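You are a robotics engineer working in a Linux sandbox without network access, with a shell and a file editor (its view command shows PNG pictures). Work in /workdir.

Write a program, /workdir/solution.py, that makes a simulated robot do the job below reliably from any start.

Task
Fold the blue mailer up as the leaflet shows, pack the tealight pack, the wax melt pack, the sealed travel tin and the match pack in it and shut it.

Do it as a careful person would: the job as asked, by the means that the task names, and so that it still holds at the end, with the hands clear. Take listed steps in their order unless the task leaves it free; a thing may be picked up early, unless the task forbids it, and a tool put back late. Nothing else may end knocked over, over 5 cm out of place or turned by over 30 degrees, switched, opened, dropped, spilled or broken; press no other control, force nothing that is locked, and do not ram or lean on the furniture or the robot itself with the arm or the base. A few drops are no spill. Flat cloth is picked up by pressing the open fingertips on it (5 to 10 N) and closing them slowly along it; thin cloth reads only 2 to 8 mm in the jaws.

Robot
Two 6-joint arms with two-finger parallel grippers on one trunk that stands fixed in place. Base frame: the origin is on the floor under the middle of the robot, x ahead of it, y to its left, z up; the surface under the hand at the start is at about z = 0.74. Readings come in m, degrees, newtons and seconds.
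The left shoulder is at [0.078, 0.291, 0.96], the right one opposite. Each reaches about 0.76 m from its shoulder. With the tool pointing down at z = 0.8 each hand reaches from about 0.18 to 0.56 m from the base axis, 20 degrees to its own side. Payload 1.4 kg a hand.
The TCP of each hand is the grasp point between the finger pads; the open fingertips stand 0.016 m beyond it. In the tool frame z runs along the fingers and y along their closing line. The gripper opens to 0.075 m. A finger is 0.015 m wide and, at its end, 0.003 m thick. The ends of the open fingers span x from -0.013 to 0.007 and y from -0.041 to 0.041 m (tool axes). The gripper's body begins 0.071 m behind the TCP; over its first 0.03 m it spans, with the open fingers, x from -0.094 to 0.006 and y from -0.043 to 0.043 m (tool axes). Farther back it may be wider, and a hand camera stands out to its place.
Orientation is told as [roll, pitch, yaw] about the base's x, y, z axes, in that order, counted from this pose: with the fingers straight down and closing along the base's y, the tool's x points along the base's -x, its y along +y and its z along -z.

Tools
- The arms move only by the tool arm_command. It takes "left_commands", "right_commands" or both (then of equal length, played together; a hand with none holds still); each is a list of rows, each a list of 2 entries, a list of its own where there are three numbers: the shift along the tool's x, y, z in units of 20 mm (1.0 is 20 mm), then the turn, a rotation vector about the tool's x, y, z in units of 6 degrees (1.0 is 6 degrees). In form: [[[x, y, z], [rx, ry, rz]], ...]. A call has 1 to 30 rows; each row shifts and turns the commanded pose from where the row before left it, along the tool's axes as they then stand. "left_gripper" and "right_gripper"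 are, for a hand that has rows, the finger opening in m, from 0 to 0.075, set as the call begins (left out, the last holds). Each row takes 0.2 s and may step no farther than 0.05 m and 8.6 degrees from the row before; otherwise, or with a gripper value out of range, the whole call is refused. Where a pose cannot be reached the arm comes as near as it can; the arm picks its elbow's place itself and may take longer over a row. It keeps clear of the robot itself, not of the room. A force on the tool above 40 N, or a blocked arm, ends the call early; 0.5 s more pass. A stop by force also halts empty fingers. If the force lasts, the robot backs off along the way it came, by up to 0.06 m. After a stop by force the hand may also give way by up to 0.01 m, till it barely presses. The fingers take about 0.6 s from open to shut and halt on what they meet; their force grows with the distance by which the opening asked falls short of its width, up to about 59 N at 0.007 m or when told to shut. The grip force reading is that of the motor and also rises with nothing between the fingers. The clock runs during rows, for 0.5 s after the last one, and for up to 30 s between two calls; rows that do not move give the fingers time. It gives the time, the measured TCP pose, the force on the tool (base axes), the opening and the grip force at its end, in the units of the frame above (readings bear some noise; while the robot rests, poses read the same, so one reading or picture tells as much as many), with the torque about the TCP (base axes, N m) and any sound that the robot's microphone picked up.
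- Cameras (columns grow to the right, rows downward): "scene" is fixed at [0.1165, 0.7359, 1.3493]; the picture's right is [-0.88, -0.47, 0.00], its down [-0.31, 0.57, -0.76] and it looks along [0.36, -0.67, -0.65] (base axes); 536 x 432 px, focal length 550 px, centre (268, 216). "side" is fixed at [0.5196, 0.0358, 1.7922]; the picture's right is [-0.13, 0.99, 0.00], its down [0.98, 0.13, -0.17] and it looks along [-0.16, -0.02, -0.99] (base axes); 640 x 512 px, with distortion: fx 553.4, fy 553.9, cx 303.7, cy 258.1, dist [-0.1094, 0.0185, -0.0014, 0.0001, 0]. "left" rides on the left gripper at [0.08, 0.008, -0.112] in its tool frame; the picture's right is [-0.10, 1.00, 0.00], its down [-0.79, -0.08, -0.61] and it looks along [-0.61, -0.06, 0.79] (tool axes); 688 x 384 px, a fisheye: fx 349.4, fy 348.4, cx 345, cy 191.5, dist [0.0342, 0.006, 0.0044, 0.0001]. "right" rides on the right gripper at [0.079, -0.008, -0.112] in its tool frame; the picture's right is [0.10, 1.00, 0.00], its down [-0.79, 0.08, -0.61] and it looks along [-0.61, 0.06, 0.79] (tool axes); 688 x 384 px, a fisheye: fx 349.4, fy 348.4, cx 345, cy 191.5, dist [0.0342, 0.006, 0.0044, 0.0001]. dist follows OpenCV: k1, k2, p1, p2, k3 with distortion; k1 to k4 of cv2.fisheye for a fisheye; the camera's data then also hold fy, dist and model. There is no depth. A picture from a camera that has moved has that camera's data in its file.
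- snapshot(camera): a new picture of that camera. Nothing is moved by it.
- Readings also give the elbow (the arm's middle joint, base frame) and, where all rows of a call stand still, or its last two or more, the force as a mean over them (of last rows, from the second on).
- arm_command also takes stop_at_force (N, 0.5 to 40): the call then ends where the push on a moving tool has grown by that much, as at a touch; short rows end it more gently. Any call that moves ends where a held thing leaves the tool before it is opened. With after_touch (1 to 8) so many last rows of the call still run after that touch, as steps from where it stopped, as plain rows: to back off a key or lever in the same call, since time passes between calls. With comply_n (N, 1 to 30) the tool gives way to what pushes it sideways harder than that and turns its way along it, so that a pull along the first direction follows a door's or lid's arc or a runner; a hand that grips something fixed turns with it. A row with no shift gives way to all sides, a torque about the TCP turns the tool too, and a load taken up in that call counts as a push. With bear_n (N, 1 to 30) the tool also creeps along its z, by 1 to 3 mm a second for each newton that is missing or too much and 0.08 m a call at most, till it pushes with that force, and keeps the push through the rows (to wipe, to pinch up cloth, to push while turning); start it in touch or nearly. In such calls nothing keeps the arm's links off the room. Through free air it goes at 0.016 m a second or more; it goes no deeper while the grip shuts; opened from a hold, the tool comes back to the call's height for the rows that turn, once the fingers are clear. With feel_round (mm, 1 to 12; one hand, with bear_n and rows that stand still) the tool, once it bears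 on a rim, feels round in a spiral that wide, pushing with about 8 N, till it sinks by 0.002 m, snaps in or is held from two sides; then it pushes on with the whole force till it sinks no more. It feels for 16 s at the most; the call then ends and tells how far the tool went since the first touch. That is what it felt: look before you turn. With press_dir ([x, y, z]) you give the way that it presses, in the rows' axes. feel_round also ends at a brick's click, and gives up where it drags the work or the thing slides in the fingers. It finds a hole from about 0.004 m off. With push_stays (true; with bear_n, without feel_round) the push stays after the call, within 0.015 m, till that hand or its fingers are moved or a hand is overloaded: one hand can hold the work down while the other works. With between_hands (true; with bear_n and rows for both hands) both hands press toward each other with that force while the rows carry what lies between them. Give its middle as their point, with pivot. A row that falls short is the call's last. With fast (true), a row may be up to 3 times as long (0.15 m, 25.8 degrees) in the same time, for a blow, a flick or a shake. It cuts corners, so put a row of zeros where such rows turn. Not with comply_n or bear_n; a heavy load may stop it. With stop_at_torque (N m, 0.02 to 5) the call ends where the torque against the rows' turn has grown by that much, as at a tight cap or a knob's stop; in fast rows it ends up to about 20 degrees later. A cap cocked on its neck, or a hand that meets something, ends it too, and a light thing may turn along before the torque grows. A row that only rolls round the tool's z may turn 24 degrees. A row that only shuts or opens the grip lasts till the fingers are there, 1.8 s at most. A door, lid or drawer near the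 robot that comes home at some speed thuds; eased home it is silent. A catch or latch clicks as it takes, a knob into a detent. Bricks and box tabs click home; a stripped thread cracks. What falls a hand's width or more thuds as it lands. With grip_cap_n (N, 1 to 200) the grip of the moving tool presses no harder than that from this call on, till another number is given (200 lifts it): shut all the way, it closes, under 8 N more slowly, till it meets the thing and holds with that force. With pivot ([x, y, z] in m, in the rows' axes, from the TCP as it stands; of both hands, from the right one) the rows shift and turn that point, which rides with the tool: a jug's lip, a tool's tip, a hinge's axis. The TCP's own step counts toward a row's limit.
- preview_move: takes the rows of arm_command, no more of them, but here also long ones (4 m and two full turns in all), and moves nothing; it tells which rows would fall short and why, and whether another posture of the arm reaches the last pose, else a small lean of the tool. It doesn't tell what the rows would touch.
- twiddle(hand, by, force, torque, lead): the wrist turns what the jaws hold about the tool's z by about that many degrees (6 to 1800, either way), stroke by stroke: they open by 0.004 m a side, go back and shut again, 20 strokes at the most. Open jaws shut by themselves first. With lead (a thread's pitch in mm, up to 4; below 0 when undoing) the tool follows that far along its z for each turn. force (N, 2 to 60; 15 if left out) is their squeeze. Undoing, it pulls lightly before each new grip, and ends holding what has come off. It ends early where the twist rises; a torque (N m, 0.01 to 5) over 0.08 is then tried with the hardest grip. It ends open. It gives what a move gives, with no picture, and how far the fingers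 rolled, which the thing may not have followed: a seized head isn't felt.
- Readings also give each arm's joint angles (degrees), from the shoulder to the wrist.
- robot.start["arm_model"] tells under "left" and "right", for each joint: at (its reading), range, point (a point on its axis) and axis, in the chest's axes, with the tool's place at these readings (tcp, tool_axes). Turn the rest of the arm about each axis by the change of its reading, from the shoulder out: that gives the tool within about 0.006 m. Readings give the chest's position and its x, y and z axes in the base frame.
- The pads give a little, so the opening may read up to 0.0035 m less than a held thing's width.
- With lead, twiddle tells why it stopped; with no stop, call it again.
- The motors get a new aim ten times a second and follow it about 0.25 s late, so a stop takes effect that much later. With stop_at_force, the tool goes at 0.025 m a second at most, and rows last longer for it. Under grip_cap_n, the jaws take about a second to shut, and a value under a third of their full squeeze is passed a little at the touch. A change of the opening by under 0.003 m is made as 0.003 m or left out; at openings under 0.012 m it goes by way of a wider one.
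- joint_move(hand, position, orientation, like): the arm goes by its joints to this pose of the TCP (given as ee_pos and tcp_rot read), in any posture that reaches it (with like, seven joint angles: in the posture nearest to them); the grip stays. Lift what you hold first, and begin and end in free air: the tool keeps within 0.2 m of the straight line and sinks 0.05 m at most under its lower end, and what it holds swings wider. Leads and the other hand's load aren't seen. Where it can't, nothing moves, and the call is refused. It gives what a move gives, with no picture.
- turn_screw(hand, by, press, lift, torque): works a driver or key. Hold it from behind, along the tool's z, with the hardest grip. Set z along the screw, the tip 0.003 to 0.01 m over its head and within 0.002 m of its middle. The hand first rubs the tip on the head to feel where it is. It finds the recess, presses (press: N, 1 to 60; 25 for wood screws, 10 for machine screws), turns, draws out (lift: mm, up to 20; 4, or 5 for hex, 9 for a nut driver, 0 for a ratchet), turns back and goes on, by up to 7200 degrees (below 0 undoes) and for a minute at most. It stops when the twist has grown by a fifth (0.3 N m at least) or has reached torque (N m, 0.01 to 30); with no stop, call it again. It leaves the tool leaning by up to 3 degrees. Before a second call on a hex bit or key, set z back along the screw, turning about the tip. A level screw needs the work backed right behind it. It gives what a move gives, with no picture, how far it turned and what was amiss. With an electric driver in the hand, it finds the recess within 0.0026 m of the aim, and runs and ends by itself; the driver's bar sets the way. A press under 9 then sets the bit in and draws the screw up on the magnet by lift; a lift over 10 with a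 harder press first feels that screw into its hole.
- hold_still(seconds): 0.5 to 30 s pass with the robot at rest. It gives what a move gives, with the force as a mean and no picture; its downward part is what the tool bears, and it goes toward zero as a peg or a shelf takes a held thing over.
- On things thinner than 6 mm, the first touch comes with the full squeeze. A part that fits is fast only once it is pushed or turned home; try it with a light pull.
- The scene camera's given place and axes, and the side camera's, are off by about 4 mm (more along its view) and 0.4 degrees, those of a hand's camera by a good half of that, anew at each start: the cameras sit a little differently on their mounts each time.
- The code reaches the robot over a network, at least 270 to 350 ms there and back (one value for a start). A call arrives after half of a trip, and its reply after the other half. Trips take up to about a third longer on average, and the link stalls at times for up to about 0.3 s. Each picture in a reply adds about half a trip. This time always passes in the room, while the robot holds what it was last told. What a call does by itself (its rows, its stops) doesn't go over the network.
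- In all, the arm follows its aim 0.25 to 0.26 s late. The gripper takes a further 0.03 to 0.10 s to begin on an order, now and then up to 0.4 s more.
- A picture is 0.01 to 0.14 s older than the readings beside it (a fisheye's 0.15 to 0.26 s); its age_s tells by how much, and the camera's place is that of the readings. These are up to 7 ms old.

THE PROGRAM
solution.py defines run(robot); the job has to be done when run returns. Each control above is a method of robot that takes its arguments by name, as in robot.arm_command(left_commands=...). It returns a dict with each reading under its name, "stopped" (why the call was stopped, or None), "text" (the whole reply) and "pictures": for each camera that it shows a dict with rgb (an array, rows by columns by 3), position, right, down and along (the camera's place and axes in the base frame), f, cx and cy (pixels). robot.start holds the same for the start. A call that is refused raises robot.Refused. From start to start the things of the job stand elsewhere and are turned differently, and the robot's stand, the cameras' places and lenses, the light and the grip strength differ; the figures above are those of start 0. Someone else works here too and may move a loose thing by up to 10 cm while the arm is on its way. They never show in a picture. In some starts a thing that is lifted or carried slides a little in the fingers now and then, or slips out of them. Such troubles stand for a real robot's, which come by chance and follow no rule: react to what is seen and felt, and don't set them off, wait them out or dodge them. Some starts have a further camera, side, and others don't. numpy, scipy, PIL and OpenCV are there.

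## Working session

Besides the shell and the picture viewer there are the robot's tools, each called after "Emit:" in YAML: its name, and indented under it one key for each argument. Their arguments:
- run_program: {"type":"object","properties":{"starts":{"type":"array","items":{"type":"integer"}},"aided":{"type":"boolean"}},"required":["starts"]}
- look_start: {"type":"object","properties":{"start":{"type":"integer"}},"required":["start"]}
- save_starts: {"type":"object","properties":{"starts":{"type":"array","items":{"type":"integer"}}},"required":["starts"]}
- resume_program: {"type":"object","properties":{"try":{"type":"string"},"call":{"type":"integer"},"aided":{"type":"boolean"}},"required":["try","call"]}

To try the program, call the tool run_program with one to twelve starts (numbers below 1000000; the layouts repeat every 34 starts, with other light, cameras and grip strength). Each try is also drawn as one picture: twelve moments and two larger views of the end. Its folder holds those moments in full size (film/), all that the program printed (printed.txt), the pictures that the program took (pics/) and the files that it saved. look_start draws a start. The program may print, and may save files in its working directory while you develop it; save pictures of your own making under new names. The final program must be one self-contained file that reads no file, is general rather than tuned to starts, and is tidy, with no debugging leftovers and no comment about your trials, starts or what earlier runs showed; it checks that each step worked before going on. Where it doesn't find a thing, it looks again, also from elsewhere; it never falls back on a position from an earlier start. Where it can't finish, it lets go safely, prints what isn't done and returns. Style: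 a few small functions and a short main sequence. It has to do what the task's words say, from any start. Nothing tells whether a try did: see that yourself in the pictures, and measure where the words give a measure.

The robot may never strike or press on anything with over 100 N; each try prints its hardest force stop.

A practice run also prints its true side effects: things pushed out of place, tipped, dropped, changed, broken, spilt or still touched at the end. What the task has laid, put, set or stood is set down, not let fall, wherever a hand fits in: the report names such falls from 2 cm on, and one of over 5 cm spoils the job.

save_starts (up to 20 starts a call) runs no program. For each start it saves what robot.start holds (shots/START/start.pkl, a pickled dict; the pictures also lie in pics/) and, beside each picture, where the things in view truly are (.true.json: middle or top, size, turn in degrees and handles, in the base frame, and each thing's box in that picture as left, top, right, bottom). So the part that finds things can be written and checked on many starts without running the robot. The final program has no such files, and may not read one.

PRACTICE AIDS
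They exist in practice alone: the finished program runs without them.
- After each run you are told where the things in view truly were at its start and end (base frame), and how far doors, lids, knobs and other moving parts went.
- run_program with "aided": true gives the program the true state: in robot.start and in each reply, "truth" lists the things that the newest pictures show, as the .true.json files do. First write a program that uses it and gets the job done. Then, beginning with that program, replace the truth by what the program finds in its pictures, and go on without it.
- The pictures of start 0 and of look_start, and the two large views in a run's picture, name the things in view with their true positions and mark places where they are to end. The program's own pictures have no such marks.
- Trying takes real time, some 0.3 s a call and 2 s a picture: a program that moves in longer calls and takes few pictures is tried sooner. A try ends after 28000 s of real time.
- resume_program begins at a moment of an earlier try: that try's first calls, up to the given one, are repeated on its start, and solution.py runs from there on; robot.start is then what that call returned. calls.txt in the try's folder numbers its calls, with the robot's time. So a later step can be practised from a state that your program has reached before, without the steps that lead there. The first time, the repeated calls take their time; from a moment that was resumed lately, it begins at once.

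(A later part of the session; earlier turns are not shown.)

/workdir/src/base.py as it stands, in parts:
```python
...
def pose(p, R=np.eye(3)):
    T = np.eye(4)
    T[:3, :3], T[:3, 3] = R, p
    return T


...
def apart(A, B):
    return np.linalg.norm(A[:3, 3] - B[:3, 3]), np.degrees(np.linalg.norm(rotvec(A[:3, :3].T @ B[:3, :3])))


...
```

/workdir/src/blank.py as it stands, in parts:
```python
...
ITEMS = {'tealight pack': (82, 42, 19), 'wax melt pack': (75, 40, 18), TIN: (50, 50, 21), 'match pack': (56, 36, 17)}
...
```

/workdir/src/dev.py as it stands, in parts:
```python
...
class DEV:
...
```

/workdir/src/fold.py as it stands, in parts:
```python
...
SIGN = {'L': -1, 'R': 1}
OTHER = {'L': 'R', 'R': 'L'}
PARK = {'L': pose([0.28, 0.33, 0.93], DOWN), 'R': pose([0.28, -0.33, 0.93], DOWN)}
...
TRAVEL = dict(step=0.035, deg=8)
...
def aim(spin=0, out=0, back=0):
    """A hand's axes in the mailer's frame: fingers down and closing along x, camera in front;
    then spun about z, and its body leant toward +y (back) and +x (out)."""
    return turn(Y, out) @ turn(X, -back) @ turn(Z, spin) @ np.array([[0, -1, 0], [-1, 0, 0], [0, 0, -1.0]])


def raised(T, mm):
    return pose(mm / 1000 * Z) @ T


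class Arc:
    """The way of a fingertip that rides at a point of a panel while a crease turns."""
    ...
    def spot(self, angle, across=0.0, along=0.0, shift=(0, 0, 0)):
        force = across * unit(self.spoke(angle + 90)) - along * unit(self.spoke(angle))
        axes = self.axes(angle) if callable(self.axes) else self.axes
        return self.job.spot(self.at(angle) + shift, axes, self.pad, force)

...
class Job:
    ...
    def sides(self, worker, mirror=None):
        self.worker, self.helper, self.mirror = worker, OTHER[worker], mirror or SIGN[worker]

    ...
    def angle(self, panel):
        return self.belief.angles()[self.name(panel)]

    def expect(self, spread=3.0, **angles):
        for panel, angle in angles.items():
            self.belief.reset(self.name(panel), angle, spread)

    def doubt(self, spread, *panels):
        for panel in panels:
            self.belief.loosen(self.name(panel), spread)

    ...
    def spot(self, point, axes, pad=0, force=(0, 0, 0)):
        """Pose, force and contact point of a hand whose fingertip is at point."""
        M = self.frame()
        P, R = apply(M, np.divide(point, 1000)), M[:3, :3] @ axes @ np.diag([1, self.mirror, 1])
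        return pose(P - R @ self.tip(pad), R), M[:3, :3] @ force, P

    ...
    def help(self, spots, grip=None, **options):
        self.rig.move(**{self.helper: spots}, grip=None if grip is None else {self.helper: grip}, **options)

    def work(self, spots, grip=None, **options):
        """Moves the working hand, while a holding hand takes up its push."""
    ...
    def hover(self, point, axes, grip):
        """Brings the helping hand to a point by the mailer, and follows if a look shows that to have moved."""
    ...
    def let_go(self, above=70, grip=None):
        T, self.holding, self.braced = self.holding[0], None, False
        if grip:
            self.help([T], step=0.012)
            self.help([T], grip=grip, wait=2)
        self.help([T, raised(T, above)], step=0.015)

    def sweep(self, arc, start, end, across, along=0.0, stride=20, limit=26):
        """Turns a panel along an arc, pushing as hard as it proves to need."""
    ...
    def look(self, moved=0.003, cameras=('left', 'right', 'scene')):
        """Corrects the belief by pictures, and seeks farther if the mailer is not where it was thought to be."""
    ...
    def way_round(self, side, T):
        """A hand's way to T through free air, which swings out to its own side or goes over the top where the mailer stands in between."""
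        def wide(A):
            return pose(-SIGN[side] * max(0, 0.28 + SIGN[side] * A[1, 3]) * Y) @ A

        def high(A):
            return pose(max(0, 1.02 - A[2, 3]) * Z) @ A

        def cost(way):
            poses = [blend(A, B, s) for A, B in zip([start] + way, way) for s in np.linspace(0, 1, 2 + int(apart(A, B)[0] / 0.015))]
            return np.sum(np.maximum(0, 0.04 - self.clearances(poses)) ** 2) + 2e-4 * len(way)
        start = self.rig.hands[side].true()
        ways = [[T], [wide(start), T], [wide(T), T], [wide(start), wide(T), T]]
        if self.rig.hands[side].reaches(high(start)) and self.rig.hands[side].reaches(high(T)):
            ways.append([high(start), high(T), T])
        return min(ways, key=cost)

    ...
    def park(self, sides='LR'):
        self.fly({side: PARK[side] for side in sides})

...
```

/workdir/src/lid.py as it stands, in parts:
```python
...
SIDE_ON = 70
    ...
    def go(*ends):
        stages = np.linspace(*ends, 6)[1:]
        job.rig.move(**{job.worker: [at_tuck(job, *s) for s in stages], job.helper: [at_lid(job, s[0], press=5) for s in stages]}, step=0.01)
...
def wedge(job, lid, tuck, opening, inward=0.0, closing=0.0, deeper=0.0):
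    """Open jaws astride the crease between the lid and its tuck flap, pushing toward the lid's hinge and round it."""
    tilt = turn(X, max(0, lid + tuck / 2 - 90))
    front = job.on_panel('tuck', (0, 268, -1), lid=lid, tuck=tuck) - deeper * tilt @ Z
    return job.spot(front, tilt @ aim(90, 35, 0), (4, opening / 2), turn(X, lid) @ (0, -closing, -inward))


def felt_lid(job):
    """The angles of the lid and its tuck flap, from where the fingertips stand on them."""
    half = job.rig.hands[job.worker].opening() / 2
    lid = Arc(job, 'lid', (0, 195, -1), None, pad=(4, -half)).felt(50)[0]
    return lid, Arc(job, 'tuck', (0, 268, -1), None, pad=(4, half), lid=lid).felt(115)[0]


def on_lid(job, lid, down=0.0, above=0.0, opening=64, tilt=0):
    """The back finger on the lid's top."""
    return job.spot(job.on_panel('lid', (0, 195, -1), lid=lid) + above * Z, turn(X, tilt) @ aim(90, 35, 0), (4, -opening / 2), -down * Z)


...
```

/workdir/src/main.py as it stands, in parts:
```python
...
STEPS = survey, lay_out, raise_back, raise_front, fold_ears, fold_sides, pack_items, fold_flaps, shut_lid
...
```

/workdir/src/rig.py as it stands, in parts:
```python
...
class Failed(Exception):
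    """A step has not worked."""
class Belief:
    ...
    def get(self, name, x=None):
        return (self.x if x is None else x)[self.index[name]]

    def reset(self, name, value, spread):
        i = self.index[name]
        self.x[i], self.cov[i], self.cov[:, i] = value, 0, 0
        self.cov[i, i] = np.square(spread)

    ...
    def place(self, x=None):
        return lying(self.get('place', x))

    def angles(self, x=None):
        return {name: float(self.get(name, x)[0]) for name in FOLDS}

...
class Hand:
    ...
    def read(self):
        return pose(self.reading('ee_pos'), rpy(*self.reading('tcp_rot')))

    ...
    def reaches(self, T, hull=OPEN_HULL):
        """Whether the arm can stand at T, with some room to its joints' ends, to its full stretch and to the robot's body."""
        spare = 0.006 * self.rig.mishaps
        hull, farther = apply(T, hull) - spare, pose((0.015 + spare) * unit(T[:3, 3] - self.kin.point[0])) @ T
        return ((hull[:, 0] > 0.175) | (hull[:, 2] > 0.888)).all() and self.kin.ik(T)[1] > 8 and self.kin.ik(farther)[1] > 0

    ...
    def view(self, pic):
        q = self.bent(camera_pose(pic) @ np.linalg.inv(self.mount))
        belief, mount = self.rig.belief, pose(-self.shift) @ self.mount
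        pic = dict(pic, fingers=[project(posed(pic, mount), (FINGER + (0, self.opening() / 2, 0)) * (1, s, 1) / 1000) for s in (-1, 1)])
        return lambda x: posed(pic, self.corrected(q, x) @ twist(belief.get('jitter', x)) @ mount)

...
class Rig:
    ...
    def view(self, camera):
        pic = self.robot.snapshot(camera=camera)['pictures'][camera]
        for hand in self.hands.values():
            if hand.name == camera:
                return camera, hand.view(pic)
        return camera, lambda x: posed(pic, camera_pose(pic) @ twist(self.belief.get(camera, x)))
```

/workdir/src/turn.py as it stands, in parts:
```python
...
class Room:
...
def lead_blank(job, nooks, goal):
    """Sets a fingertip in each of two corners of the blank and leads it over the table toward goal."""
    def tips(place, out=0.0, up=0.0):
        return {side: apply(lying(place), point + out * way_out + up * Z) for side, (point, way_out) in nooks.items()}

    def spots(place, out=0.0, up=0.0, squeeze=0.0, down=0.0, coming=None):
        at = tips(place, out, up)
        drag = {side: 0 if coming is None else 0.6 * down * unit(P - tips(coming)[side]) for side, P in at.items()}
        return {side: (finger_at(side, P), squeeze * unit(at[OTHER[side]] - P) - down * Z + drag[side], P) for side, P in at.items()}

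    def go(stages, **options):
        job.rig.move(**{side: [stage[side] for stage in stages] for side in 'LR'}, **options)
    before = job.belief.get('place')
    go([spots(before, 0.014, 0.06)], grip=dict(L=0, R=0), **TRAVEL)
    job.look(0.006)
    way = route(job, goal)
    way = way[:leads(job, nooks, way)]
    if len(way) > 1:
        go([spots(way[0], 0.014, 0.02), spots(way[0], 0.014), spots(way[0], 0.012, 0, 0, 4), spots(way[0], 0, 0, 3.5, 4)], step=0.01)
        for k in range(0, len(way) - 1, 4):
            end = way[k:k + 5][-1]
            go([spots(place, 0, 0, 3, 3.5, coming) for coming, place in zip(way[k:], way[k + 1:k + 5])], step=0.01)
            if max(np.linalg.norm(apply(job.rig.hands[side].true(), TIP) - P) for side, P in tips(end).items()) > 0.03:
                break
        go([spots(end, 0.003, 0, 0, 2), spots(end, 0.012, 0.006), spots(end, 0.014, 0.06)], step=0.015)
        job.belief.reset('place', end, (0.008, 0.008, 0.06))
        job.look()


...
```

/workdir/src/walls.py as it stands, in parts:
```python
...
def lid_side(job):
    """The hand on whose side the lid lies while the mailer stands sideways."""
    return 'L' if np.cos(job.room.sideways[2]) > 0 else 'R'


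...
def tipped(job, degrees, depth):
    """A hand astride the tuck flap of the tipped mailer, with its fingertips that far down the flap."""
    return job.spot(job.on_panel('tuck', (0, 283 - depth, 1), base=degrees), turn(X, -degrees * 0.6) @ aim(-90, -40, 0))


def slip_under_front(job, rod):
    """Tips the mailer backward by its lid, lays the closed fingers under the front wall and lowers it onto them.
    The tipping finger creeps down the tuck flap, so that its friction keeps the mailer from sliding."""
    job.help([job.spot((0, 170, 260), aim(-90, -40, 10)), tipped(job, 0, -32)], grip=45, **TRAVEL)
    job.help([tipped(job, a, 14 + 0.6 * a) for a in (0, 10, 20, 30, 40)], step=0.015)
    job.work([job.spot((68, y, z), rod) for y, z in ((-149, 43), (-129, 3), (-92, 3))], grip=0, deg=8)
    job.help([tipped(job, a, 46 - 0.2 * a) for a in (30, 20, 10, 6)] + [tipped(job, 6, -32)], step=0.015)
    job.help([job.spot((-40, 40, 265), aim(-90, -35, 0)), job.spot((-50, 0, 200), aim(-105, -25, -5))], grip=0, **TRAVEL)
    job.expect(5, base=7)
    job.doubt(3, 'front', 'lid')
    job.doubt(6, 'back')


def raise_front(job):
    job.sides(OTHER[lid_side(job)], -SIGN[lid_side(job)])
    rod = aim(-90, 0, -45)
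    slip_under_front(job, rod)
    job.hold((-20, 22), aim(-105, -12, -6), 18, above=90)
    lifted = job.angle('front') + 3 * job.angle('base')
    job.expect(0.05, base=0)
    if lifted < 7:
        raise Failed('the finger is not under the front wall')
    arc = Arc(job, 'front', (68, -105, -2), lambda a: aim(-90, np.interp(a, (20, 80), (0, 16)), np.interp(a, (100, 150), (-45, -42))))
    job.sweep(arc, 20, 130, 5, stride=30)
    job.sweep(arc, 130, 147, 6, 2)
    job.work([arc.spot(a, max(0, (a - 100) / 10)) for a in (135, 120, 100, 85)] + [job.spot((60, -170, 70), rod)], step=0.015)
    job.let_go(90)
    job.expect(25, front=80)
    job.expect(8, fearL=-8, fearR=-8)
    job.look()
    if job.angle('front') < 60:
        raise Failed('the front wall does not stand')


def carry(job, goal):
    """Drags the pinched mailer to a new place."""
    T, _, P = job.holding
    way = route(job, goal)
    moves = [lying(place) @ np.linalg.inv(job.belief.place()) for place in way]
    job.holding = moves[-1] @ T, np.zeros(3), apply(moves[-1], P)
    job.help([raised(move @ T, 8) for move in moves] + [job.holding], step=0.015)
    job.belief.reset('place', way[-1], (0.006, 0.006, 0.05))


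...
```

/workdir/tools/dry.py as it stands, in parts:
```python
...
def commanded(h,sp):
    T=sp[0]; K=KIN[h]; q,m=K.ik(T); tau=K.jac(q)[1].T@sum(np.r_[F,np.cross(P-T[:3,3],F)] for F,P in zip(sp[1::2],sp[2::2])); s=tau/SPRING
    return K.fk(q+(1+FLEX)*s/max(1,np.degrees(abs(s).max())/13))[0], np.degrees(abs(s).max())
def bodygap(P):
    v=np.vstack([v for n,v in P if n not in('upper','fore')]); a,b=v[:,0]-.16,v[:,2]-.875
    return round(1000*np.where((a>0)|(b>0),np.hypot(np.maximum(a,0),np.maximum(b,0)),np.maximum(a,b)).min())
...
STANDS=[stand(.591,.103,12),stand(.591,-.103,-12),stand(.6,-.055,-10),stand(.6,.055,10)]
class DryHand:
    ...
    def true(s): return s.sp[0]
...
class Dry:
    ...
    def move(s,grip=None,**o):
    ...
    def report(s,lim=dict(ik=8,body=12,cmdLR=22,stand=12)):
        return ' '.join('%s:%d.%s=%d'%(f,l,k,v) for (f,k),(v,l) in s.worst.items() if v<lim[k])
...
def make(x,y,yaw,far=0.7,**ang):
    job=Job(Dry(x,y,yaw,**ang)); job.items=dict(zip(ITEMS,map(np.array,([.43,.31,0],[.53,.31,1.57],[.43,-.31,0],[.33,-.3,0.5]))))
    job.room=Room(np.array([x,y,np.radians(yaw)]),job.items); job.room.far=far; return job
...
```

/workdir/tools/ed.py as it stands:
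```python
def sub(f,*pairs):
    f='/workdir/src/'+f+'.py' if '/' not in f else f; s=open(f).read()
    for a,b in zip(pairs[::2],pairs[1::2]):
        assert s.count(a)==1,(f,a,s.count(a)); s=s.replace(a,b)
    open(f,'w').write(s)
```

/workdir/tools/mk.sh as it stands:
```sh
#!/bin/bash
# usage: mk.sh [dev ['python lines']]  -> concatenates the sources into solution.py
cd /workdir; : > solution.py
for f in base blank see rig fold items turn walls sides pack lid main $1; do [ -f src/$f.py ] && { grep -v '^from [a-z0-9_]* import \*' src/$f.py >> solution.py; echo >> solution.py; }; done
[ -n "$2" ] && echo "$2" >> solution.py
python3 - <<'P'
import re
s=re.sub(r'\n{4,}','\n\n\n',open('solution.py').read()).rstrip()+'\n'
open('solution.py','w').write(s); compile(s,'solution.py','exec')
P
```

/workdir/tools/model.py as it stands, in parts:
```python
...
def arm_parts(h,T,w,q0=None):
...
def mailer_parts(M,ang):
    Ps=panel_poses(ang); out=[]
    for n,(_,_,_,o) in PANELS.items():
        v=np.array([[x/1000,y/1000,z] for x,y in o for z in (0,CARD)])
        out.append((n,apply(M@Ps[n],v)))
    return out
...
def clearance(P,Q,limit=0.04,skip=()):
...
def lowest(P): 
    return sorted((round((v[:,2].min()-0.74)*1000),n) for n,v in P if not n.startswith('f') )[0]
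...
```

```bash
cd /workdir; show(){ awk -v a=$2 -v b=$3 '{c=substr($2,2)+0; if(c>=a&&c<=b) print}' runs/069_start$1/log.txt | cut -c1-${4:-200}; }; echo == 1; show 1 176 204 170| grep -v "felt\|joint_m"; echo == 25; show 25 172 200 170 | grep -v "felt\|joint_m"; grep -h "would meet the other arm" runs/06[689]_start*/log.txt | cut -c1-260; cat tools/model.py | head -80
```

```text
== 1
 332.9 c181   park/fly  | L -75 -309 174 e -4 -17 -1 F 0.6 -0.5 1.1 w18.0
 337.1 c183   park/fly  | R -171 361 172 e -1 0 -2 F 0.3 -0.3 2.2 w18.0
 338.1 c188 #58 LOOK attempt/regain n1062 ag0.96 at 358 -42 205 err 2 2 1 back=79(74) lid=-11(-4) 1.1s
 343.8 c189   raise_front/slip_under_front  | R 1 145 240 e 1 0 -1 F -0.5 0.2 0.7 w44.9
 347.8 c190   raise_front/slip_under_front  | R 0 218 100 e 0 1 2 F 0.4 -0.4 -0.8 w44.9
 352.2 c191   raise_front/slip_under_front  | L 67 -92 3 e -1 -0 0 F 0.0 -0.1 -0.1 w0.0
 356.2 c192   raise_front/slip_under_front  | R -1 169 229 e -1 -1 -3 F -0.7 -0.2 1.0 w44.9
 358.5 c193   raise_front/slip_under_front  | R -51 1 198 e -1 1 -2 F -0.6 0.1 1.1 w0.0
 360.3 c194   hold/hover  | R -21 22 95 e -1 0 1 F 0.3 -0.2 -0.9 w0.0
 360.3 c197 #61 LOOK hold/hover n446 ag0.99 at 355 -34 206 err 1 3 0 front=51(48) back=77(71) lid=-9(-4) bearR=-24(-15) 0.8s
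 365.9 c198   raise_front/hold  | R -21 23 6 e -1 1 2 F -0.5 0.6 -19.2 w0.0
 368.5 c199   raise_front/sweep  | L 69 -79 49 e 1 12 14 F -0.1 0.8 1.9 w0.0 | R -21 24 6 e -1 2 2 F -0.8 -1.3 -24.4 w0.0
 370.1 c200   raise_front/sweep  | L 68 -73 48 e -0 -2 2 F -0.6 3.1 -0.7 w0.0 | R -21 23 6 e -1 1 2 F -0.6 -0.2 -21.0 w0.0
 371.7 c201   raise_front/sweep  | L 68 -49 47 e -0 -3 2 F -0.4 4.3 -2.0 w0.0 | R -21 23 6 e -1 1 2 F -0.7 -0.8 -21.6 w0.0
 373.4 c202   raise_front/sweep  | L 68 -32 39 e 0 -0 1 F -0.2 3.8 -2.9 w0.0 | R -21 24 6 e -1 2 2 F -0.6 -1.4 -21.5 w0.0
 375.2 c203   raise_front/sweep  | L 68 -26 34 e 0 -4 5 F -0.8 5.3 -8.4 w0.0 | R -21 23 6 e -1 1 2 F -0.6 -0.5 -19.1 w0.0
 376.4 c204   raise_front/sweep  | L 68 -25 31 e 0 -2 2 F -0.3 6.4 -10.3 w0.0 | R -21 24 6 e -1 2 2 F -0.7 -1.8 -19.1 w0.0
== 25
 346.0 c178   park/fly  | R -26 -313 174 e 2 1 -0 F -0.0 -0.3 -0.0 w18.0
 350.6 c180   park/fly  | L -196 325 177 e -1 1 2 F 0.4 -0.2 -1.7 w18.0
 351.7 c185 #64 LOOK attempt/regain n980 ag0.97 at 385 -34 345 err -9 -2 0 1.3s
 358.4 c186   raise_front/slip_under_front  | L -1 108 252 e -1 1 -0 F 0.0 -0.1 -0.2 w45.0
 362.5 c187   raise_front/slip_under_front  | L -0 206 118 e -0 0 3 F 1.8 -1.0 -2.0 w45.0
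 366.7 c188   raise_front/slip_under_front  | R 68 -92 5 e -0 0 2 F 0.1 0.2 -0.6 w0.0
 370.8 c189   raise_front/slip_under_front  | L -1 132 240 e -1 -1 -5 F -1.4 0.1 1.4 w45.0
 373.1 c190   raise_front/slip_under_front  | L -52 -2 200 e -2 -2 0 F -0.3 0.5 -0.1 w0.0
 374.8 c191   hold/hover  | L -23 19 95 e -3 -3 1 F -0.3 0.1 -0.4 w0.0
 374.8 c194 #67 LOOK hold/hover n415 ag0.98 at 385 -38 345 err -8 -2 0 0.8s
 380.9 c195   raise_front/hold  | L -21 18 2 e -1 -4 -2 F 1.6 -0.1 -17.4 w0.0
 383.8 c196   raise_front/sweep  | L -21 17 2 e -1 -5 -2 F 2.0 -1.9 -22.4 w0.0 | R 71 -75 58 e 3 16 24 F -0.5 1.1 -0.4 w0.0
 385.7 c197   raise_front/sweep  | L -22 17 3 e -2 -5 -1 F 1.6 -0.4 -18.4 w0.0 | R 71 -68 61 e 3 3 15 F -0.3 2.4 -3.3 w0.0
 387.4 c198   raise_front/sweep  | L -21 18 3 e -1 -4 -1 F 1.7 -0.9 -19.0 w0.0 | R 71 -41 60 e 3 5 14 F -0.7 1.5 -3.0 w0.0
 389.1 c199   raise_front/sweep  | L -21 18 3 e -1 -4 -1 F 1.7 -0.9 -18.5 w0.0 | R 71 -26 52 e 3 6 14 F -0.3 1.8 -4.0 w0.0
 390.2 c200   raise_front/sweep  | L -21 17 3 e -1 -5 -1 F 1.7 -1.4 -19.1 w0.0 | R 71 -23 51 e 3 9 13 F -0.3 2.0 -3.9 w0.0
 296.7 c167 !! attempt/raise_front  right hand out of reach, approached as far as the arm can: row 4 (row 4: the arm would meet the other arm; short by 0.011 m and 2.0 degrees)
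 298.4 c169 !! attempt/withdraw  right hand out of reach, approached as far as the arm can: row 1 (row 1: the arm would meet the other arm; short by 0.011 m and 1.0 degrees)
 892.8 c518 !! fold_flaps/take_tuck  right hand out of reach, approached as far as the arm can: row 18 (row 18: the arm would meet the other arm; short by 0.031 m and 0.0 degrees)
 280.8 c161 !! raise_front/sweep  right hand out of reach, approached as far as the arm can: row 4 (row 4: the arm would meet the other arm; short by 0.005 m and 1.0 degrees)
 314.0 c173 !! raise_front/sweep  left hand out of reach, approached as far as the arm can: row 3 (row 3: the arm would meet the other arm; short by 0.004 m and 0.0 degrees)
  84.9 c54 !! turn_blank/lead_blank stopped in row 3 (left hand): the arm was blocked (arm near the other arm); the commanded pose is now the measured one left hand out of reach, approached as far as the arm can: row 3 (row 3: the arm would meet the other arm;
 256.9 c135 !! raise_front/sweep  right hand out of reach, approached as far as the arm can: row 4 (row 4: the arm would meet the other arm; short by 0.006 m and 1.0 degrees)
import sys; sys.path.insert(0,'/workdir/tools'); sys.path.insert(0,'/workdir/src')
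from kins import *
from blank import *
from scipy.spatial import ConvexHull, cKDTree
def boxv(x,y,z): return np.array([[a,b,c] for a in x for b in y for c in z],float)
def cyl(a,b,r,n=10):
    a,b=np.array(a,float),np.array(b,float); d=unit(b-a); u=unit(np.cross(d,[.3,.5,.8])); v=np.cross(d,u)
    return np.array([p+r*(np.cos(t)*u+np.sin(t)*v) for p in (a,b) for t in np.arange(n)*2*np.pi/n])
SECT=[(16,-6,2.5),(-10,-31,7.5),(-30,-50,15),(-50,-70,26),(-58,-78,29),(-72,-80,29)]
def hand_parts(w,h='L'):
    w=w*1000; P=[]
    for s in (-1,1):
        for (z0,x0,t0),(z1,x1,t1) in zip(SECT,SECT[1:]):
            P.append(('f%+d'%s,np.vstack([boxv((x0,7),(s*w/2,s*(w/2+t0)),(z0,)),boxv((x1,7),(s*w/2,s*(w/2+t1)),(z1,))])))
    P.append(('rail',boxv((-94,7),(-45,45),(-100,-71))))
    P.append(('motor',cyl((-44,0,-100),(-44,0,-170),30)))
    y=8 if h=='L' else -8
    P.append(('rod',cyl((-15,0,-128),(85,y,-121),5,6)))
    P.append(('cam',boxv((-12,12),(-12,12),(-12,12))@turn([0,1,0],37).T+[87,y,-121]))
    return [(n,v/1000) for n,v in P]
def arm_parts(h,T,w,q0=None):
    K=KIN[h]; q,m=K.ik(T,q0); F,pts,ax=K.fk(q)
    P=[(n,apply(T,v)) for n,v in hand_parts(w,h)]
    wc=apply(T,[-0.044,0,-0.166])
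    P.append(('j6',cyl(wc-0.03*unit(pts[4]-wc),pts[4]+0.04*unit(pts[4]-wc),0.033)))
    P.append(('j5',cyl(pts[3]-0.038*ax[3],pts[3]+0.038*ax[3],0.035)))
    P.append(('j56',cyl(pts[3],pts[4],0.033)))
    P.append(('fore',cyl(pts[2],pts[3],0.038)))
    P.append(('upper',cyl(pts[1],pts[2],0.042)))
    return P,q,m
def mailer_parts(M,ang):
    Ps=panel_poses(ang); out=[]
    for n,(_,_,_,o) in PANELS.items():
        v=np.array([[x/1000,y/1000,z] for x,y in o for z in (0,CARD)])
        out.append((n,apply(M@Ps[n],v)))
    return out
def gjk(A,B):
    # distance between convex hulls (Gilbert's algorithm with small QP)
    from scipy.optimize import nnls
    S=[A[0]-B[0]]; v=S[0]
    for _ in range(30):
        p=A[np.argmin(A@v)]-B[np.argmax(B@v)]
        if v@v-v@p<1e-9+1e-3*(v@v): break
        S.append(p); W=np.array(S)
        l,_=nnls(np.vstack([W.T*100,np.ones(len(W))*10]),[0,0,0,10]); l/=l.sum()
        v=l@W; S=[s for s,k in zip(S,l) if k>1e-9]
        if v@v<1e-10: return 0.0
    return float(np.linalg.norm(v))
def clearance(P,Q,limit=0.04,skip=()):
    out={}
    for n,a in P:
        lo,hi=a.min(0),a.max(0)
        for m,b in Q:
            if (n,m) in skip: continue
            if np.linalg.norm(np.maximum(0,np.maximum(lo-b.max(0),b.min(0)-hi)))>limit: continue
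            d=gjk(a,b)
            if d<limit: out[n,m]=min(out.get((n,m),1),d)
    return sorted((round(d*1000),k[0],k[1]) for k,d in out.items())
def lowest(P): 
    return sorted((round((v[:,2].min()-0.74)*1000),n) for n,v in P if not n.startswith('f') )[0]
def render(groups,view,centre,scale=1400,size=(520,440)):
    az,el=np.radians(view); d=np.array([np.cos(el)*np.cos(az),np.cos(el)*np.sin(az),-np.sin(el)])
    r=np.array([np.sin(az),-np.cos(az),0]); dn=np.cross(d,r); B=np.array([r,dn,d])
    W,H=size; img=np.full((H,W,3),235,np.uint8); zb=np.full((H,W),9.,np.float32)
    for parts,col in groups:
        for n,v in parts:
            try: hull=ConvexHull(v)
            except Exception: continue
            c=(v-centre)@B.T; uv=c[:,:2]*scale+[W/2,H/2]
            for tri,eq in zip(hull.simplices,hull.equations):
                nn=B@eq[:3]
                if nn[2]>-1e-3: continue
                t=uv[tri]; x0,y0=np.maximum(np.floor(t.min(0)).astype(int),0); x1,y1=np.minimum(np.ceil(t.max(0)).astype(int)+1,[W,H])
                if x1<=x0 or y1<=y0: continue
                m=np.zeros((y1-y0,x1-x0),np.uint8); cv2.fillConvexPoly(m,np.round((t-[x0,y0])*16).astype(np.int32),1,shift=4)
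                X,Y=np.meshgrid(np.arange(x0,x1),np.arange(y0,y1))
                z=c[tri[0],2]-(nn[0]*(X-t[0,0])+nn[1]*(Y-t[0,1]))/scale/nn[2]
                z=np.clip(z,c[tri,2].min(),c[tri,2].max())
                k=(m>0)&(z<zb[y0:y1,x0:x1]); zb[y0:y1,x0:x1][k]=z[k]
                img[y0:y1,x0:x1][k]=np.array(col)*(0.55+0.45*abs(nn@unit([.4,.5,.75])))
```

```bash
cd /workdir; cat > /tmp/d14.py <<'E'
import sys; sys.path.insert(0,'/workdir/tools')
from dry import *
import walls
for p in ((0.393,0.052,189),(0.401,-0.052,-9)):
    job=make(*p,back=86,lid=0,bearR=-15,bearL=-15); job.rig.on=False
    job.sides(OTHER[lid_side(job)], -SIGN[lid_side(job)]); rod=aim(-90,0,-45)
    slip_under_front(job,rod); job.expect(base=0,front=15)
    for hold,axes,x,out_ in (((-20,22),aim(-105,-12,-6),68,16),((-30,22),aim(-105,-12,-6),68,16),((-20,22),aim(-105,-18,-6),68,16),((-20,22),aim(-105,-12,-6),68,24),((-20,22),aim(-120,-12,-6),68,16),((-20,22),aim(-90,-12,-6),68,16),((-26,22),aim(-105,-15,-6),70,21)):
        job.rig.on=False; job.holding=None; job.hold(hold,axes,18,above=90)
        arc=Arc(job,'front',(x,-105,-2),lambda a: aim(-90,np.interp(a,(20,80),(0,out_)),np.interp(a,(100,150),(-45,-42))))
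        print(p,hold,x,out_)
        for a,f in ((110,5.5),(130,6),(147,10)):
            job.rig.on=False; job.expect(front=a-3); job.work([arc.spot(a,f,2*(a>130))]); job.rig.on=True; job.work([arc.spot(a,f,2*(a>130))])
E
python3 /tmp/d14.py 2>&1 | sed 's/<module>:[0-9]*//; s/[LR] \(base\|front\):f=[0-9]*(@0)//g' | cut -c1-170
```

```text
(0.393, 0.052, 189) (-20, 22) 68 16
 9  L fearL:f=5(@0)  LR=35(f-1/rail@0)  R lid:rail=6(@0) cmdLR=28(f-1/j6@0)
11  L fearL:f=6(@0)  LR=35(f-1/rail@0)  R lid:rail=6(@0) cmdLR=21(cam/j6@0)
13  L fearL:f=6(@0)  LR=36(f-1/rail@0)  R lid:rail=6(@0) cmdLR=21(cam/j6@0)
(0.393, 0.052, 189) (-30, 22) 68 16
17  L fearL:f=5(@0)  LR=44(f-1/rail@0)  R lid:rail=6(@0) cmdLR=37(f-1/j6@0)
19  L fearL:f=6(@0)  LR=42(cam/j6@0)  R lid:rail=6(@0) cmdLR=21(cam/j6@0)
21  L fearL:f=6(@0)  LR=38(cam/j6@0)  R lid:rail=6(@0) cmdLR=18(cam/j6@0)
(0.393, 0.052, 189) (-20, 22) 68 16
25  L fearL:f=5(@0)  LR=46(f-1/rail@0)  R lid:rail=6(@0) cmdLR=46(cam/j6@0)
27  L fearL:f=6(@0)  LR=43(cam/j6@0)  R lid:rail=6(@0) cmdLR=30(cam/j6@0)
29  L fearL:f=6(@0)  LR=40(cam/j6@0)  R lid:rail=6(@0) cmdLR=21(cam/j6@0)
(0.393, 0.052, 189) (-20, 22) 68 24
33  L fearL:f=4(@0)  L stand=17(j6@0) LR=40(f-1/rail@0)  R lid:rail=6(@0) cmdLR=33(f-1/j6@0)
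35  L fearL:f=4(@0)  L stand=15(j6@0) LR=38(cam/j6@0)  R lid:rail=6(@0) cmdLR=24(cam/j6@0)
37  L fearL:f=4(@0)  L low=21(rail) L stand=11(j6@0) LR=33(cam/j6@0)  R lid:rail=6(@0) cmdLR=16(cam/j6@0)
(0.393, 0.052, 189) (-20, 22) 68 16
41  L fearL:f=5(@0)  LR=42(f-1/rail@0)   R lid:rail=10(@0) R wingR:cam=0(@0) R wingR:rod=6(@0) cmdLR=27(f-1/j6@0)
43  L fearL:f=6(@0)  LR=33(cam/j6@0)   R lid:rail=10(@0) R wingR:cam=0(@0) R wingR:rod=6(@0) cmdLR=9(cam/j6@0)
45  L fearL:f=6(@0)  LR=30(cam/j6@0)   R lid:rail=10(@0) R wingR:cam=0(@0) R wingR:rod=6(@0) cmdLR=8(cam/j6@0)
(0.393, 0.052, 189) (-20, 22) 68 16
49  L fearL:f=5(@0)  LR=42(f-1/rail@0)  R lid:rail=6(@0) cmdLR=31(f+1/rail@0)
51  L fearL:f=6(@0)  LR=33(f-1/rail@0)  R lid:rail=6(@0) cmdLR=27(f+1/rail@0)
53  L fearL:f=6(@0)  LR=30(f-1/rail@0)  R lid:rail=6(@0) cmdLR=34(cam/j6@0)
(0.393, 0.052, 189) (-26, 22) 70 21
57  L fearL:f=4(@0)  L stand=22(j6@0)  R lid:rail=6(@0) cmdLR=49(cam/j6@0)
59  L fearL:f=4(@0)  L stand=21(j6@0) LR=39(cam/j6@0)  R lid:rail=6(@0) cmdLR=33(cam/j6@0)
61  L fearL:f=4(@0)  L low=26(rail) L stand=17(j6@0) LR=33(cam/j6@0)  R lid:rail=6(@0) cmdLR=22(cam/j6@0)
(0.401, -0.052, -9) (-20, 22) 68 16
 9   L lid:rail=6(@0) LR=35(rail/f+1@0) R fearR:f=5(@0)  cmdLR=27(j6/f+1@0)
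11   L lid:rail=6(@0) LR=35(rail/f+1@0) R fearR:f=6(@0)  R stand=30(j6@0) cmdLR=22(j6/cam@0)
13   L lid:rail=6(@0) LR=36(rail/f+1@0) R fearR:f=6(@0)  R stand=26(j6@0) cmdLR=21(j6/cam@0)
(0.401, -0.052, -9) (-30, 22) 68 16
17   L lid:rail=6(@0) LR=44(rail/f+1@0) R fearR:f=5(@0)  cmdLR=36(j6/f+1@0)
19   L lid:rail=6(@0) LR=43(j6/cam@0) R fearR:f=6(@0)  R stand=30(j6@0) cmdLR=21(j6/cam@0)
21   L lid:rail=6(@0) LR=39(j6/cam@0) R fearR:f=6(@0)  R stand=26(j6@0) cmdLR=18(j6/cam@0)
(0.401, -0.052, -9) (-20, 22) 68 16
25   L lid:rail=6(@0) LR=46(rail/f+1@0) R fearR:f=5(@0)  cmdLR=47(j6/cam@0)
27   L lid:rail=6(@0) LR=44(j6/cam@0) R fearR:f=6(@0)  R stand=30(j6@0) cmdLR=30(j6/cam@0)
29   L lid:rail=6(@0) LR=41(j6/cam@0) R fearR:f=6(@0)  R stand=26(j6@0) cmdLR=21(j6/cam@0)
(0.401, -0.052, -9) (-20, 22) 68 24
33   L lid:rail=6(@0) LR=40(rail/f+1@0) R fearR:f=4(@0)  R stand=10(j6@0) cmdLR=32(j6/f+1@0)
35   L lid:rail=6(@0) LR=38(j6/cam@0) R fearR:f=4(@0)  R stand=8(j6@0) cmdLR=24(j6/cam@0)
37   L lid:rail=6(@0) LR=34(j6/cam@0) R fearR:f=4(@0)  R low=21(rail) R stand=4(j6@0) cmdLR=15(j6/cam@0)
(0.401, -0.052, -9) (-20, 22) 68 16
41    L lid:rail=10(@0) L wingL:cam=0(@0) L wingL:rod=6(@0) LR=42(rail/f+1@0) R fearR:f=5(@0)  cmdLR=27(j6/f+1@0)
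43    L lid:rail=10(@0) L wingL:cam=0(@0) L wingL:rod=6(@0) LR=34(j6/cam@0) R fearR:f=6(@0)  R stand=30(j6@0) cmdLR=10(j6/cam@0)
45    L lid:rail=10(@0) L wingL:cam=0(@0) L wingL:rod=6(@0) LR=31(j6/cam@0) R fearR:f=6(@0)  R stand=26(j6@0) cmdLR=8(j6/cam@0)
(0.401, -0.052, -9) (-20, 22) 68 16
49   L lid:rail=6(@0) LR=42(rail/f+1@0) R fearR:f=5(@0)  cmdLR=31(j6/f+1@0)
51   L lid:rail=6(@0) LR=33(rail/f+1@0) R fearR:f=6(@0)  R stand=30(j6@0) cmdLR=28(rail/f+1@0)
53   L lid:rail=6(@0) LR=30(rail/f+1@0) R fearR:f=6(@0)  R stand=26(j6@0) cmdLR=33(j6/cam@0)
(0.401, -0.052, -9) (-26, 22) 70 21
57   L lid:rail=6(@0) R fearR:f=4(@0)  R stand=16(j6@0) cmdLR=49(j6/cam@0)
59   L lid:rail=6(@0) LR=40(j6/cam@0) R fearR:f=4(@0)  R stand=14(j6@0) cmdLR=33(j6/cam@0)
61   L lid:rail=6(@0) LR=34(j6/cam@0) R fearR:f=4(@0)  R low=26(rail) R stand=10(j6@0) cmdLR=21(j6/cam@0)
```

```bash
cd /workdir; cat > /tmp/d15.py <<'E'
import sys; sys.path.insert(0,'/workdir/tools')
from dry import *
import itertools
job=make(0.393,0.052,189,back=86,lid=2,bearR=-15,bearL=-15); job.sides(OTHER[lid_side(job)], -SIGN[lid_side(job)])
def ev(hx,hy,sp,ho,hb,x,wo,ws):
    r={}
    def note(k,v): r[k]=min(r.get(k,99),v)
    for p in ((0.393,0.052,189),(0.385,0.07,184)):
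      job.belief.reset('place',[p[0],p[1],np.radians(p[2])],0.001)
      for a,f in ((110,5.5),(130,6),(147,11)):
        job.expect(front=a-3); G=mailer_parts(job.belief.place(),job.belief.angles())
        arc=Arc(job,'front',(x,-105,-2),lambda a: aim(-90+ws,wo,np.interp(a,(100,150),(-45,-42))))
        W=arc.spot(a,f,2*(a>130)); T,F,P=job.spot((hx,hy,4),aim(sp,ho,hb),force=-21*Z); H=(T,F-0.5*W[1]*(1,1,0),P)
        Pw,_,m=arm_parts(job.worker,W[0],0); Ph,_,m2=arm_parts(job.helper,H[0],0); cw,s1=commanded(job.worker,W); ch,s2=commanded(job.helper,H)
        Cw,Ch=arm_parts(job.worker,cw,0)[0],arm_parts(job.helper,ch,0)[0]
        note('ik',min(m,m2)); note('spring',-s2); note('LR',(clearance(Pw,Ph,.06)+[(60,)])[0][0]); note('cmd',(clearance(Cw,Ch,.06)+[(60,)])[0][0])
        note('stand',(clearance(Pw,STANDS,.04)+[(40,)])[0][0]); note('low',lowest(Pw)[0]); note('body',bodygap(Ch))
        note('lid',min([30]+[d for d,a_,b in clearance(Ph,G,.03) if b in('lid','tuck','back')])); note('wing',min([30]+[d for d,a_,b in clearance(Ph,G,.03) if b[:4]=='wing']))
        note('ear',min([30]+[d for d,a_,b in clearance(Pw,G,.03) if b[:4]=='fear']))
    return {k:round(v) for k,v in r.items()}
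print('now',ev(-20,22,-105,-12,-6,68,16,0))
for c in ((-20,22,-97,-17,-6,68,16,0),(-20,22,-95,-20,-6,68,16,0),(-24,22,-92,-18,-6,68,16,0),(-20,22,-97,-17,-6,68,16,10),(-20,22,-97,-17,-6,68,16,-10),(-20,22,-97,-17,-6,68,12,0),(-20,22,-97,-17,-6,68,12,-10),(-24,20,-95,-18,-7,70,14,0),(-24,20,-95,-18,-7,70,14,-10),(-24,20,-90,-18,-7,70,14,-10)):
    print(c,ev(*c))
E
python3 /tmp/d15.py
```

```text
now {'ik': 34, 'spring': -6, 'LR': 34, 'cmd': 10, 'stand': 25, 'low': 35, 'body': 63, 'lid': 5, 'wing': 12, 'ear': 5}
(-20, 22, -97, -17, -6, 68, 16, 0) {'ik': 34, 'spring': -6, 'LR': 38, 'cmd': 25, 'stand': 25, 'low': 35, 'body': 45, 'lid': 5, 'wing': 25, 'ear': 5}
(-20, 22, -95, -20, -6, 68, 16, 0) {'ik': 34, 'spring': -6, 'LR': 39, 'cmd': 33, 'stand': 25, 'low': 35, 'body': 36, 'lid': 5, 'wing': 21, 'ear': 5}
(-24, 22, -92, -18, -6, 68, 16, 0) {'ik': 34, 'spring': -6, 'LR': 41, 'cmd': 33, 'stand': 25, 'low': 35, 'body': 37, 'lid': 5, 'wing': 19, 'ear': 5}
(-20, 22, -97, -17, -6, 68, 16, 10) {'ik': 34, 'spring': -6, 'LR': 37, 'cmd': 36, 'stand': 28, 'low': 45, 'body': 45, 'lid': 5, 'wing': 25, 'ear': 4}
(-20, 22, -97, -17, -6, 68, 16, -10) {'ik': 35, 'spring': -6, 'LR': 21, 'cmd': 12, 'stand': 23, 'low': 28, 'body': 45, 'lid': 5, 'wing': 25, 'ear': 6}
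(-20, 22, -97, -17, -6, 68, 12, 0) {'ik': 40, 'spring': -6, 'LR': 36, 'cmd': 22, 'stand': 36, 'low': 42, 'body': 45, 'lid': 5, 'wing': 25, 'ear': 6}
(-20, 22, -97, -17, -6, 68, 12, -10) {'ik': 41, 'spring': -6, 'LR': 26, 'cmd': 10, 'stand': 34, 'low': 34, 'body': 45, 'lid': 5, 'wing': 25, 'ear': 7}
(-24, 20, -95, -18, -7, 70, 14, 0) {'ik': 37, 'spring': -6, 'LR': 35, 'cmd': 24, 'stand': 28, 'low': 39, 'body': 38, 'lid': 8, 'wing': 23, 'ear': 5}
(-24, 20, -95, -18, -7, 70, 14, -10) {'ik': 37, 'spring': -6, 'LR': 18, 'cmd': 11, 'stand': 27, 'low': 31, 'body': 38, 'lid': 8, 'wing': 23, 'ear': 5}
(-24, 20, -90, -18, -7, 70, 14, -10) {'ik': 37, 'spring': -6, 'LR': 22, 'cmd': 15, 'stand': 27, 'low': 31, 'body': 37, 'lid': 9, 'wing': 20, 'ear': 5}
```

```bash
cd /workdir; python3 - <<'E'
import sys; sys.path.insert(0,'tools')
from ed import sub
s=open('src/walls.py').read()
a=s.index('def slip_under_front'); b=s.index('def carry')
s=s[:a]+'''def slip_under_front(job, rod):
    """Tips the mailer backward by its lid, lays the closed fingers under the front wall and lowers it onto them.
    The tipping finger creeps down the tuck flap, so that its friction keeps the mailer from sliding."""
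    job.help([tipped(job, 0, -32)], **TRAVEL)
    job.help([tipped(job, a, 14 + 0.6 * a) for a in (0, 10, 20, 30, 40)], step=0.015)
    job.work([job.spot((68, y, z), rod) for y, z in ((-149, 43), (-129, 3), (-92, 3))], grip=0, deg=8)
    job.help([tipped(job, a, 46 - 0.2 * a) for a in (30, 20, 10, 6)] + [tipped(job, 6, -32)], step=0.015)
    job.expect(5, base=7)
    job.doubt(3, 'front', 'lid')
    job.doubt(6, 'back')


def push_front_wall(job):
    """Pushes the front wall over so far that it springs back to upright."""
    arc = Arc(job, 'front', (68, -105, -2), lambda a: aim(np.interp(a, (20, 80), (-90, -82)), np.interp(a, (20, 80), (0, 16)), -45))
    start, ahead = max(20, job.angle('front') - 12), job.spot((60, -170, 70), arc.axes(0))
    job.help([job.spot((0, 170, 260), aim(-90, -40, 10))], grip=45, **TRAVEL)
    if start > 20:
        job.work([ahead, arc.spot(start, shift=-30 * Y)], grip=0, **TRAVEL)
    else:
        slip_under_front(job, arc.axes(0))
    job.help([job.spot((-40, 40, 265), aim(-90, -35, 0)), job.spot((-50, 0, 200), aim(-100, -25, -5))], grip=0, **TRAVEL)
    job.hold((-20, 21), aim(-97, -17, -7), 18, above=90)
    lifted = job.angle('front') + 3 * job.angle('base')
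    job.expect(0.05, base=0)
    if lifted < 7:
        raise Failed('the finger is not under the front wall')
    job.sweep(arc, start, 130, 5, stride=30)
    job.sweep(arc, 130, 147, 6, 2)
    job.work([arc.spot(a, max(0, (a - 100) / 10)) for a in (135, 120, 100, 85)] + [ahead], step=0.015)
    job.let_go(90)
    job.expect(25, front=80)
    job.expect(8, fearL=-8, fearR=-8)
    job.look()


def raise_front(job):
    job.sides(OTHER[lid_side(job)], -SIGN[lid_side(job)])
    if job.angle('front') < 68:
        push_front_wall(job)
    if job.angle('front') < 60:
        raise Failed('the front wall does not stand')


'''+s[b:]
open('src/walls.py','w').write(s)
sub('fold','''which swings out to its own side or goes over the top where the mailer stands in between."""''','''which swings out to its own side, goes over the top or passes in front where the mailer is in between."""''',
'''        def cost(way):''','''        def near(A):
            return pose([min(0, 0.25 - A[0, 3]), 0, max(0, 0.95 - A[2, 3])]) @ A

        def cost(way):''',
'''        if self.rig.hands[side].reaches(high(start)) and self.rig.hands[side].reaches(high(T)):
            ways.append([high(start), high(T), T])
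''','''        ways += [[by(start), by(T), T] for by in (high, near) if self.rig.hands[side].reaches(by(start)) and self.rig.hands[side].reaches(by(T))]
''')
sub('turn','''    before = job.belief.get('place')
    go([spots(before, 0.014, 0.06)], grip=dict(L=0, R=0), **TRAVEL)
''','''    above = spots(job.belief.get('place'), 0.014, 0.06)
    if any(apart(job.rig.hands[side].true(), above[side][0])[0] > 0.15 for side in 'LR'):
        job.park()
    go([above], grip=dict(L=0, R=0), **TRAVEL)
''')
E
cat > /tmp/d16.py <<'E'
import sys; sys.path.insert(0,'/workdir/tools')
from dry import *
for p in ((0.393,0.052,189),(0.401,-0.052,-9)):
    job=make(*p,back=86,lid=0,bearR=-15,bearL=-15,front=45); job.rig.quiet=p[1]<0
    raise_front(job); print(job.rig.report()); job.rig.quiet=False
    job.rig.on=False; job.hold((-20, 21), aim(-97, -17, -7), 18, above=90); job.holding=None
    T=job.rig.hands[job.helper].true()@pose(-0.07*Z); job.rig.move(**{job.helper:raised(T,60)}); job.park(job.worker); job.rig.on=True
    print('park', len(job.way_round(job.helper,PARK[job.helper]))); job.park(job.helper)
    print('and back to the grasp'); job.rig.on=True; job.rig.quiet=False; job.hover(np.add((-30,-58,25),60*Z),aim(-90,-20,0),40)
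E
python3 /tmp/d16.py 2>&1 | cut -c1-220
```

```text
 1 push_front_wall:105 
 2 push_front_wall:107 
 3 push_front_wall:110 
 4 hover:123 
 5 push_front_wall:111 R base:f=0(@1) R lid:rail=8(@1)
 6 push_front_wall:116 L fearL:f=1(@1) L front:f=0(@0) R base:f=0(@0) R lid:rail=8(@0)
 7 push_front_wall:116 L fearL:f=0(@0) L front:f=0(@0) LR=49(f-1/rail@2) R base:f=0(@0) R lid:rail=8(@0) cmdLR=45(f-1/j6@2)
 8 push_front_wall:116 L fearL:f=0(@0) L front:f=0(@0) LR=38(f-1/rail@2) R base:f=0(@0) R lid:rail=8(@0) cmdLR=43(cam/j6@2)
 9 push_front_wall:116 L fearL:f=3(@0) L front:f=0(@0) LR=37(f-1/rail@0) R base:f=0(@0) R lid:rail=8(@0) cmdLR=39(cam/j6@0)
10 push_front_wall:117 L fearL:f=0(@1) L front:f=0(@0) LR=37(f-1/rail@0) R base:f=0(@0) R lid:rail=8(@0) cmdLR=41(cam/j6@0)
11 push_front_wall:118 L front:f=9(@0) LR=37(f-1/rail@0) R base:f=0(@0) R lid:rail=8(@0) cmdLR=40(cam/j6@0)
12 push_front_wall:119 R base:f=0(@0) R lid:rail=8(@0)

park 3
17 fly:226 
and back to the grasp
18 hover:123 R lid:f=0(@0) R tuck:f=0(@0) R tuck:motor=5(@0) R tuck:rail=0(@0) R wingR:f=0(@0)

park 3
17 fly:226 
and back to the grasp
18 hover:123 L lid:f=0(@0) L tuck:f=0(@0) L tuck:motor=4(@0) L tuck:rail=0(@0) L wingL:f=0(@0)
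```

```bash
cd /workdir; python3 - <<'E'
import sys; sys.path.insert(0,'tools')
from ed import sub
sub('fold','''            goal = self.spot(point, axes)
            self.help([goal], grip=grip, **TRAVEL)
            self.look(0.006)
            if apart(goal[0], self.spot(point, axes)[0])[0] < 0.018:
''','''            goal = self.spot(point, axes)[0]
            far = apart(self.rig.hands[self.helper].true(), goal)[0] > 0.2
            self.help(self.way_round(self.helper, goal) if far else [goal], grip=grip, **TRAVEL)
            self.look(0.006)
            if apart(goal, self.spot(point, axes)[0])[0] < 0.018:
''')
sub('dev',"steps = [DEV.experiment] if DEV.experiment else STEPS[first:]","steps = [DEV.experiment] if DEV.experiment and robot.start['clock'] > 1 else STEPS[first:]")
E
python3 /tmp/d16.py 2>&1 | cut -c1-220 | tail -9; grep -n "c45[4-9]\|c460" runs/069_start22/log.txt | cut -c1-150; cat /tmp/d1.py | head -30
```

```text
park 3
17 fly:227 
and back to the grasp
18 hover:124 

park 3
17 fly:227 
and back to the grasp
18 hover:124 
433: 808.0 c454   bring_lid_down/steady  | R -84 -46 65 e -4 5 5 F 3.8 0.1 -8.5 w0.0
434: 808.0 c457 #146 LOOK bring_lid_down/steady n299 ag0.90 at 406 6 -92 err -6 -2 -0 lid=-1(-1) 0.5s
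435: 812.5 c458   shut_lid/bring_lid_down  | L -5 58 228 e -2 -0 2 F 0.9 -0.8 -0.2 w45.1 | R -86 -45 65 e -4 6 5 F 3.1 -0.4 -8.9 w0.0
436: 816.2 c459   shut_lid/bring_lid_down  | L -2 25 151 e 2 1 -5 F 0.5 1.6 -3.6 w45.2 | R -86 -45 64 e -4 6 4 F 2.8 -1.2 -9.0 w0.0
437: 817.4 c460   shut_lid/bring_lid_down  | L -2 16 143 e 1 -1 -4 F 0.2 1.9 -3.5 w45.2 | R -86 -45 64 e -4 6 4 F 2.8 -1.2 -9.0 w0.0
438: 817.4 c460     wedge lid 18 tuck 116
import sys; sys.path.insert(0,'/workdir/tools')
from dry import *
for x,y,yaw in eval(sys.argv[1]):
    job=make(x,y,yaw,far=x+0.219); job.rig.quiet=True
    for step in (raise_back,raise_front,face_robot): step(job)
    print(x,y,yaw,job.rig.report(),flush=True)
```

```bash
cd /workdir; cat > /tmp/e22.py <<'E'
def e22(job):
    def pk():
        if DEV.pk(DEV.calls): 
            job.rig.view('side'); T=DEV.truth; m=T['blue mailer']; DEV.calls-=1
            print(DEV.calls, m['centre'], m['yaw'], m['tilt'], [T['blue mailer '+k]['now'] for k in ('lid','tuck flap')], [[round(c*1000) for c in T[n]['centre']] for n in list(ITEMS)[:2]])
    point, axes = np.array([-80, -51, 60.0]), aim(0, -SIDE_ON, 0)
    way_off = [job.spot(point + way, axes) for way in ((0, 0, 3), (-25, 0, 8), (-90, 0, 30))]
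    lid, tuck = job.angle('lid'), job.angle('tuck')
    job.work([wedge(job, lid, tuck, 45, deeper=-10), wedge(job, lid, tuck, 45, 1), wedge(job, max(lid + 5, 3), 85, 45, 4),
              wedge(job, max(lid + 8, 15), 108, 45, 5)], step=0.008); pk()
    closing, deeper = 0.3, 0.0
    for goal in (20, 24, 28, 31, 34, 39, 45, 52, 58, 64, 69, 72):
        if goal > 50 and job.holding:
            job.holding = None
            job.help(way_off, step=0.015); pk()
        opening, fold = (45, 113) if goal < 30 else (40, 120)
        inward = np.interp(goal, (35, 52), (4.5 + 0.3 * deeper, 2 + 0.1 * deeper))
        job.work([wedge(job, goal, fold, opening, inward, closing, deeper)], grip=opening, step=0.005); pk()
        lid, tuck = felt_lid(job)
        closing = np.clip(closing + 0.09 * (goal - lid), -2, 4)
        deeper = np.clip(deeper + 0.35 * (fold - tuck), -6, 12)
    job.work([on_lid(job, lid, 4, 0, 40, tilt) for lid, tilt in ((73, 36), (76, 18), (78, 0))], step=0.006); pk()
DEV.experiment=e22; DEV.resume="069_start22"; DEV.call=458; DEV.pk=lambda c:c>=473
E
tools/mk.sh dev "$(cat /tmp/e22.py)
DEV.retry=True; DEV.peeks=('pause',)"; mkdir -p old/src_071; cp src/*.py old/src_071/
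```

```text
(no output)
```

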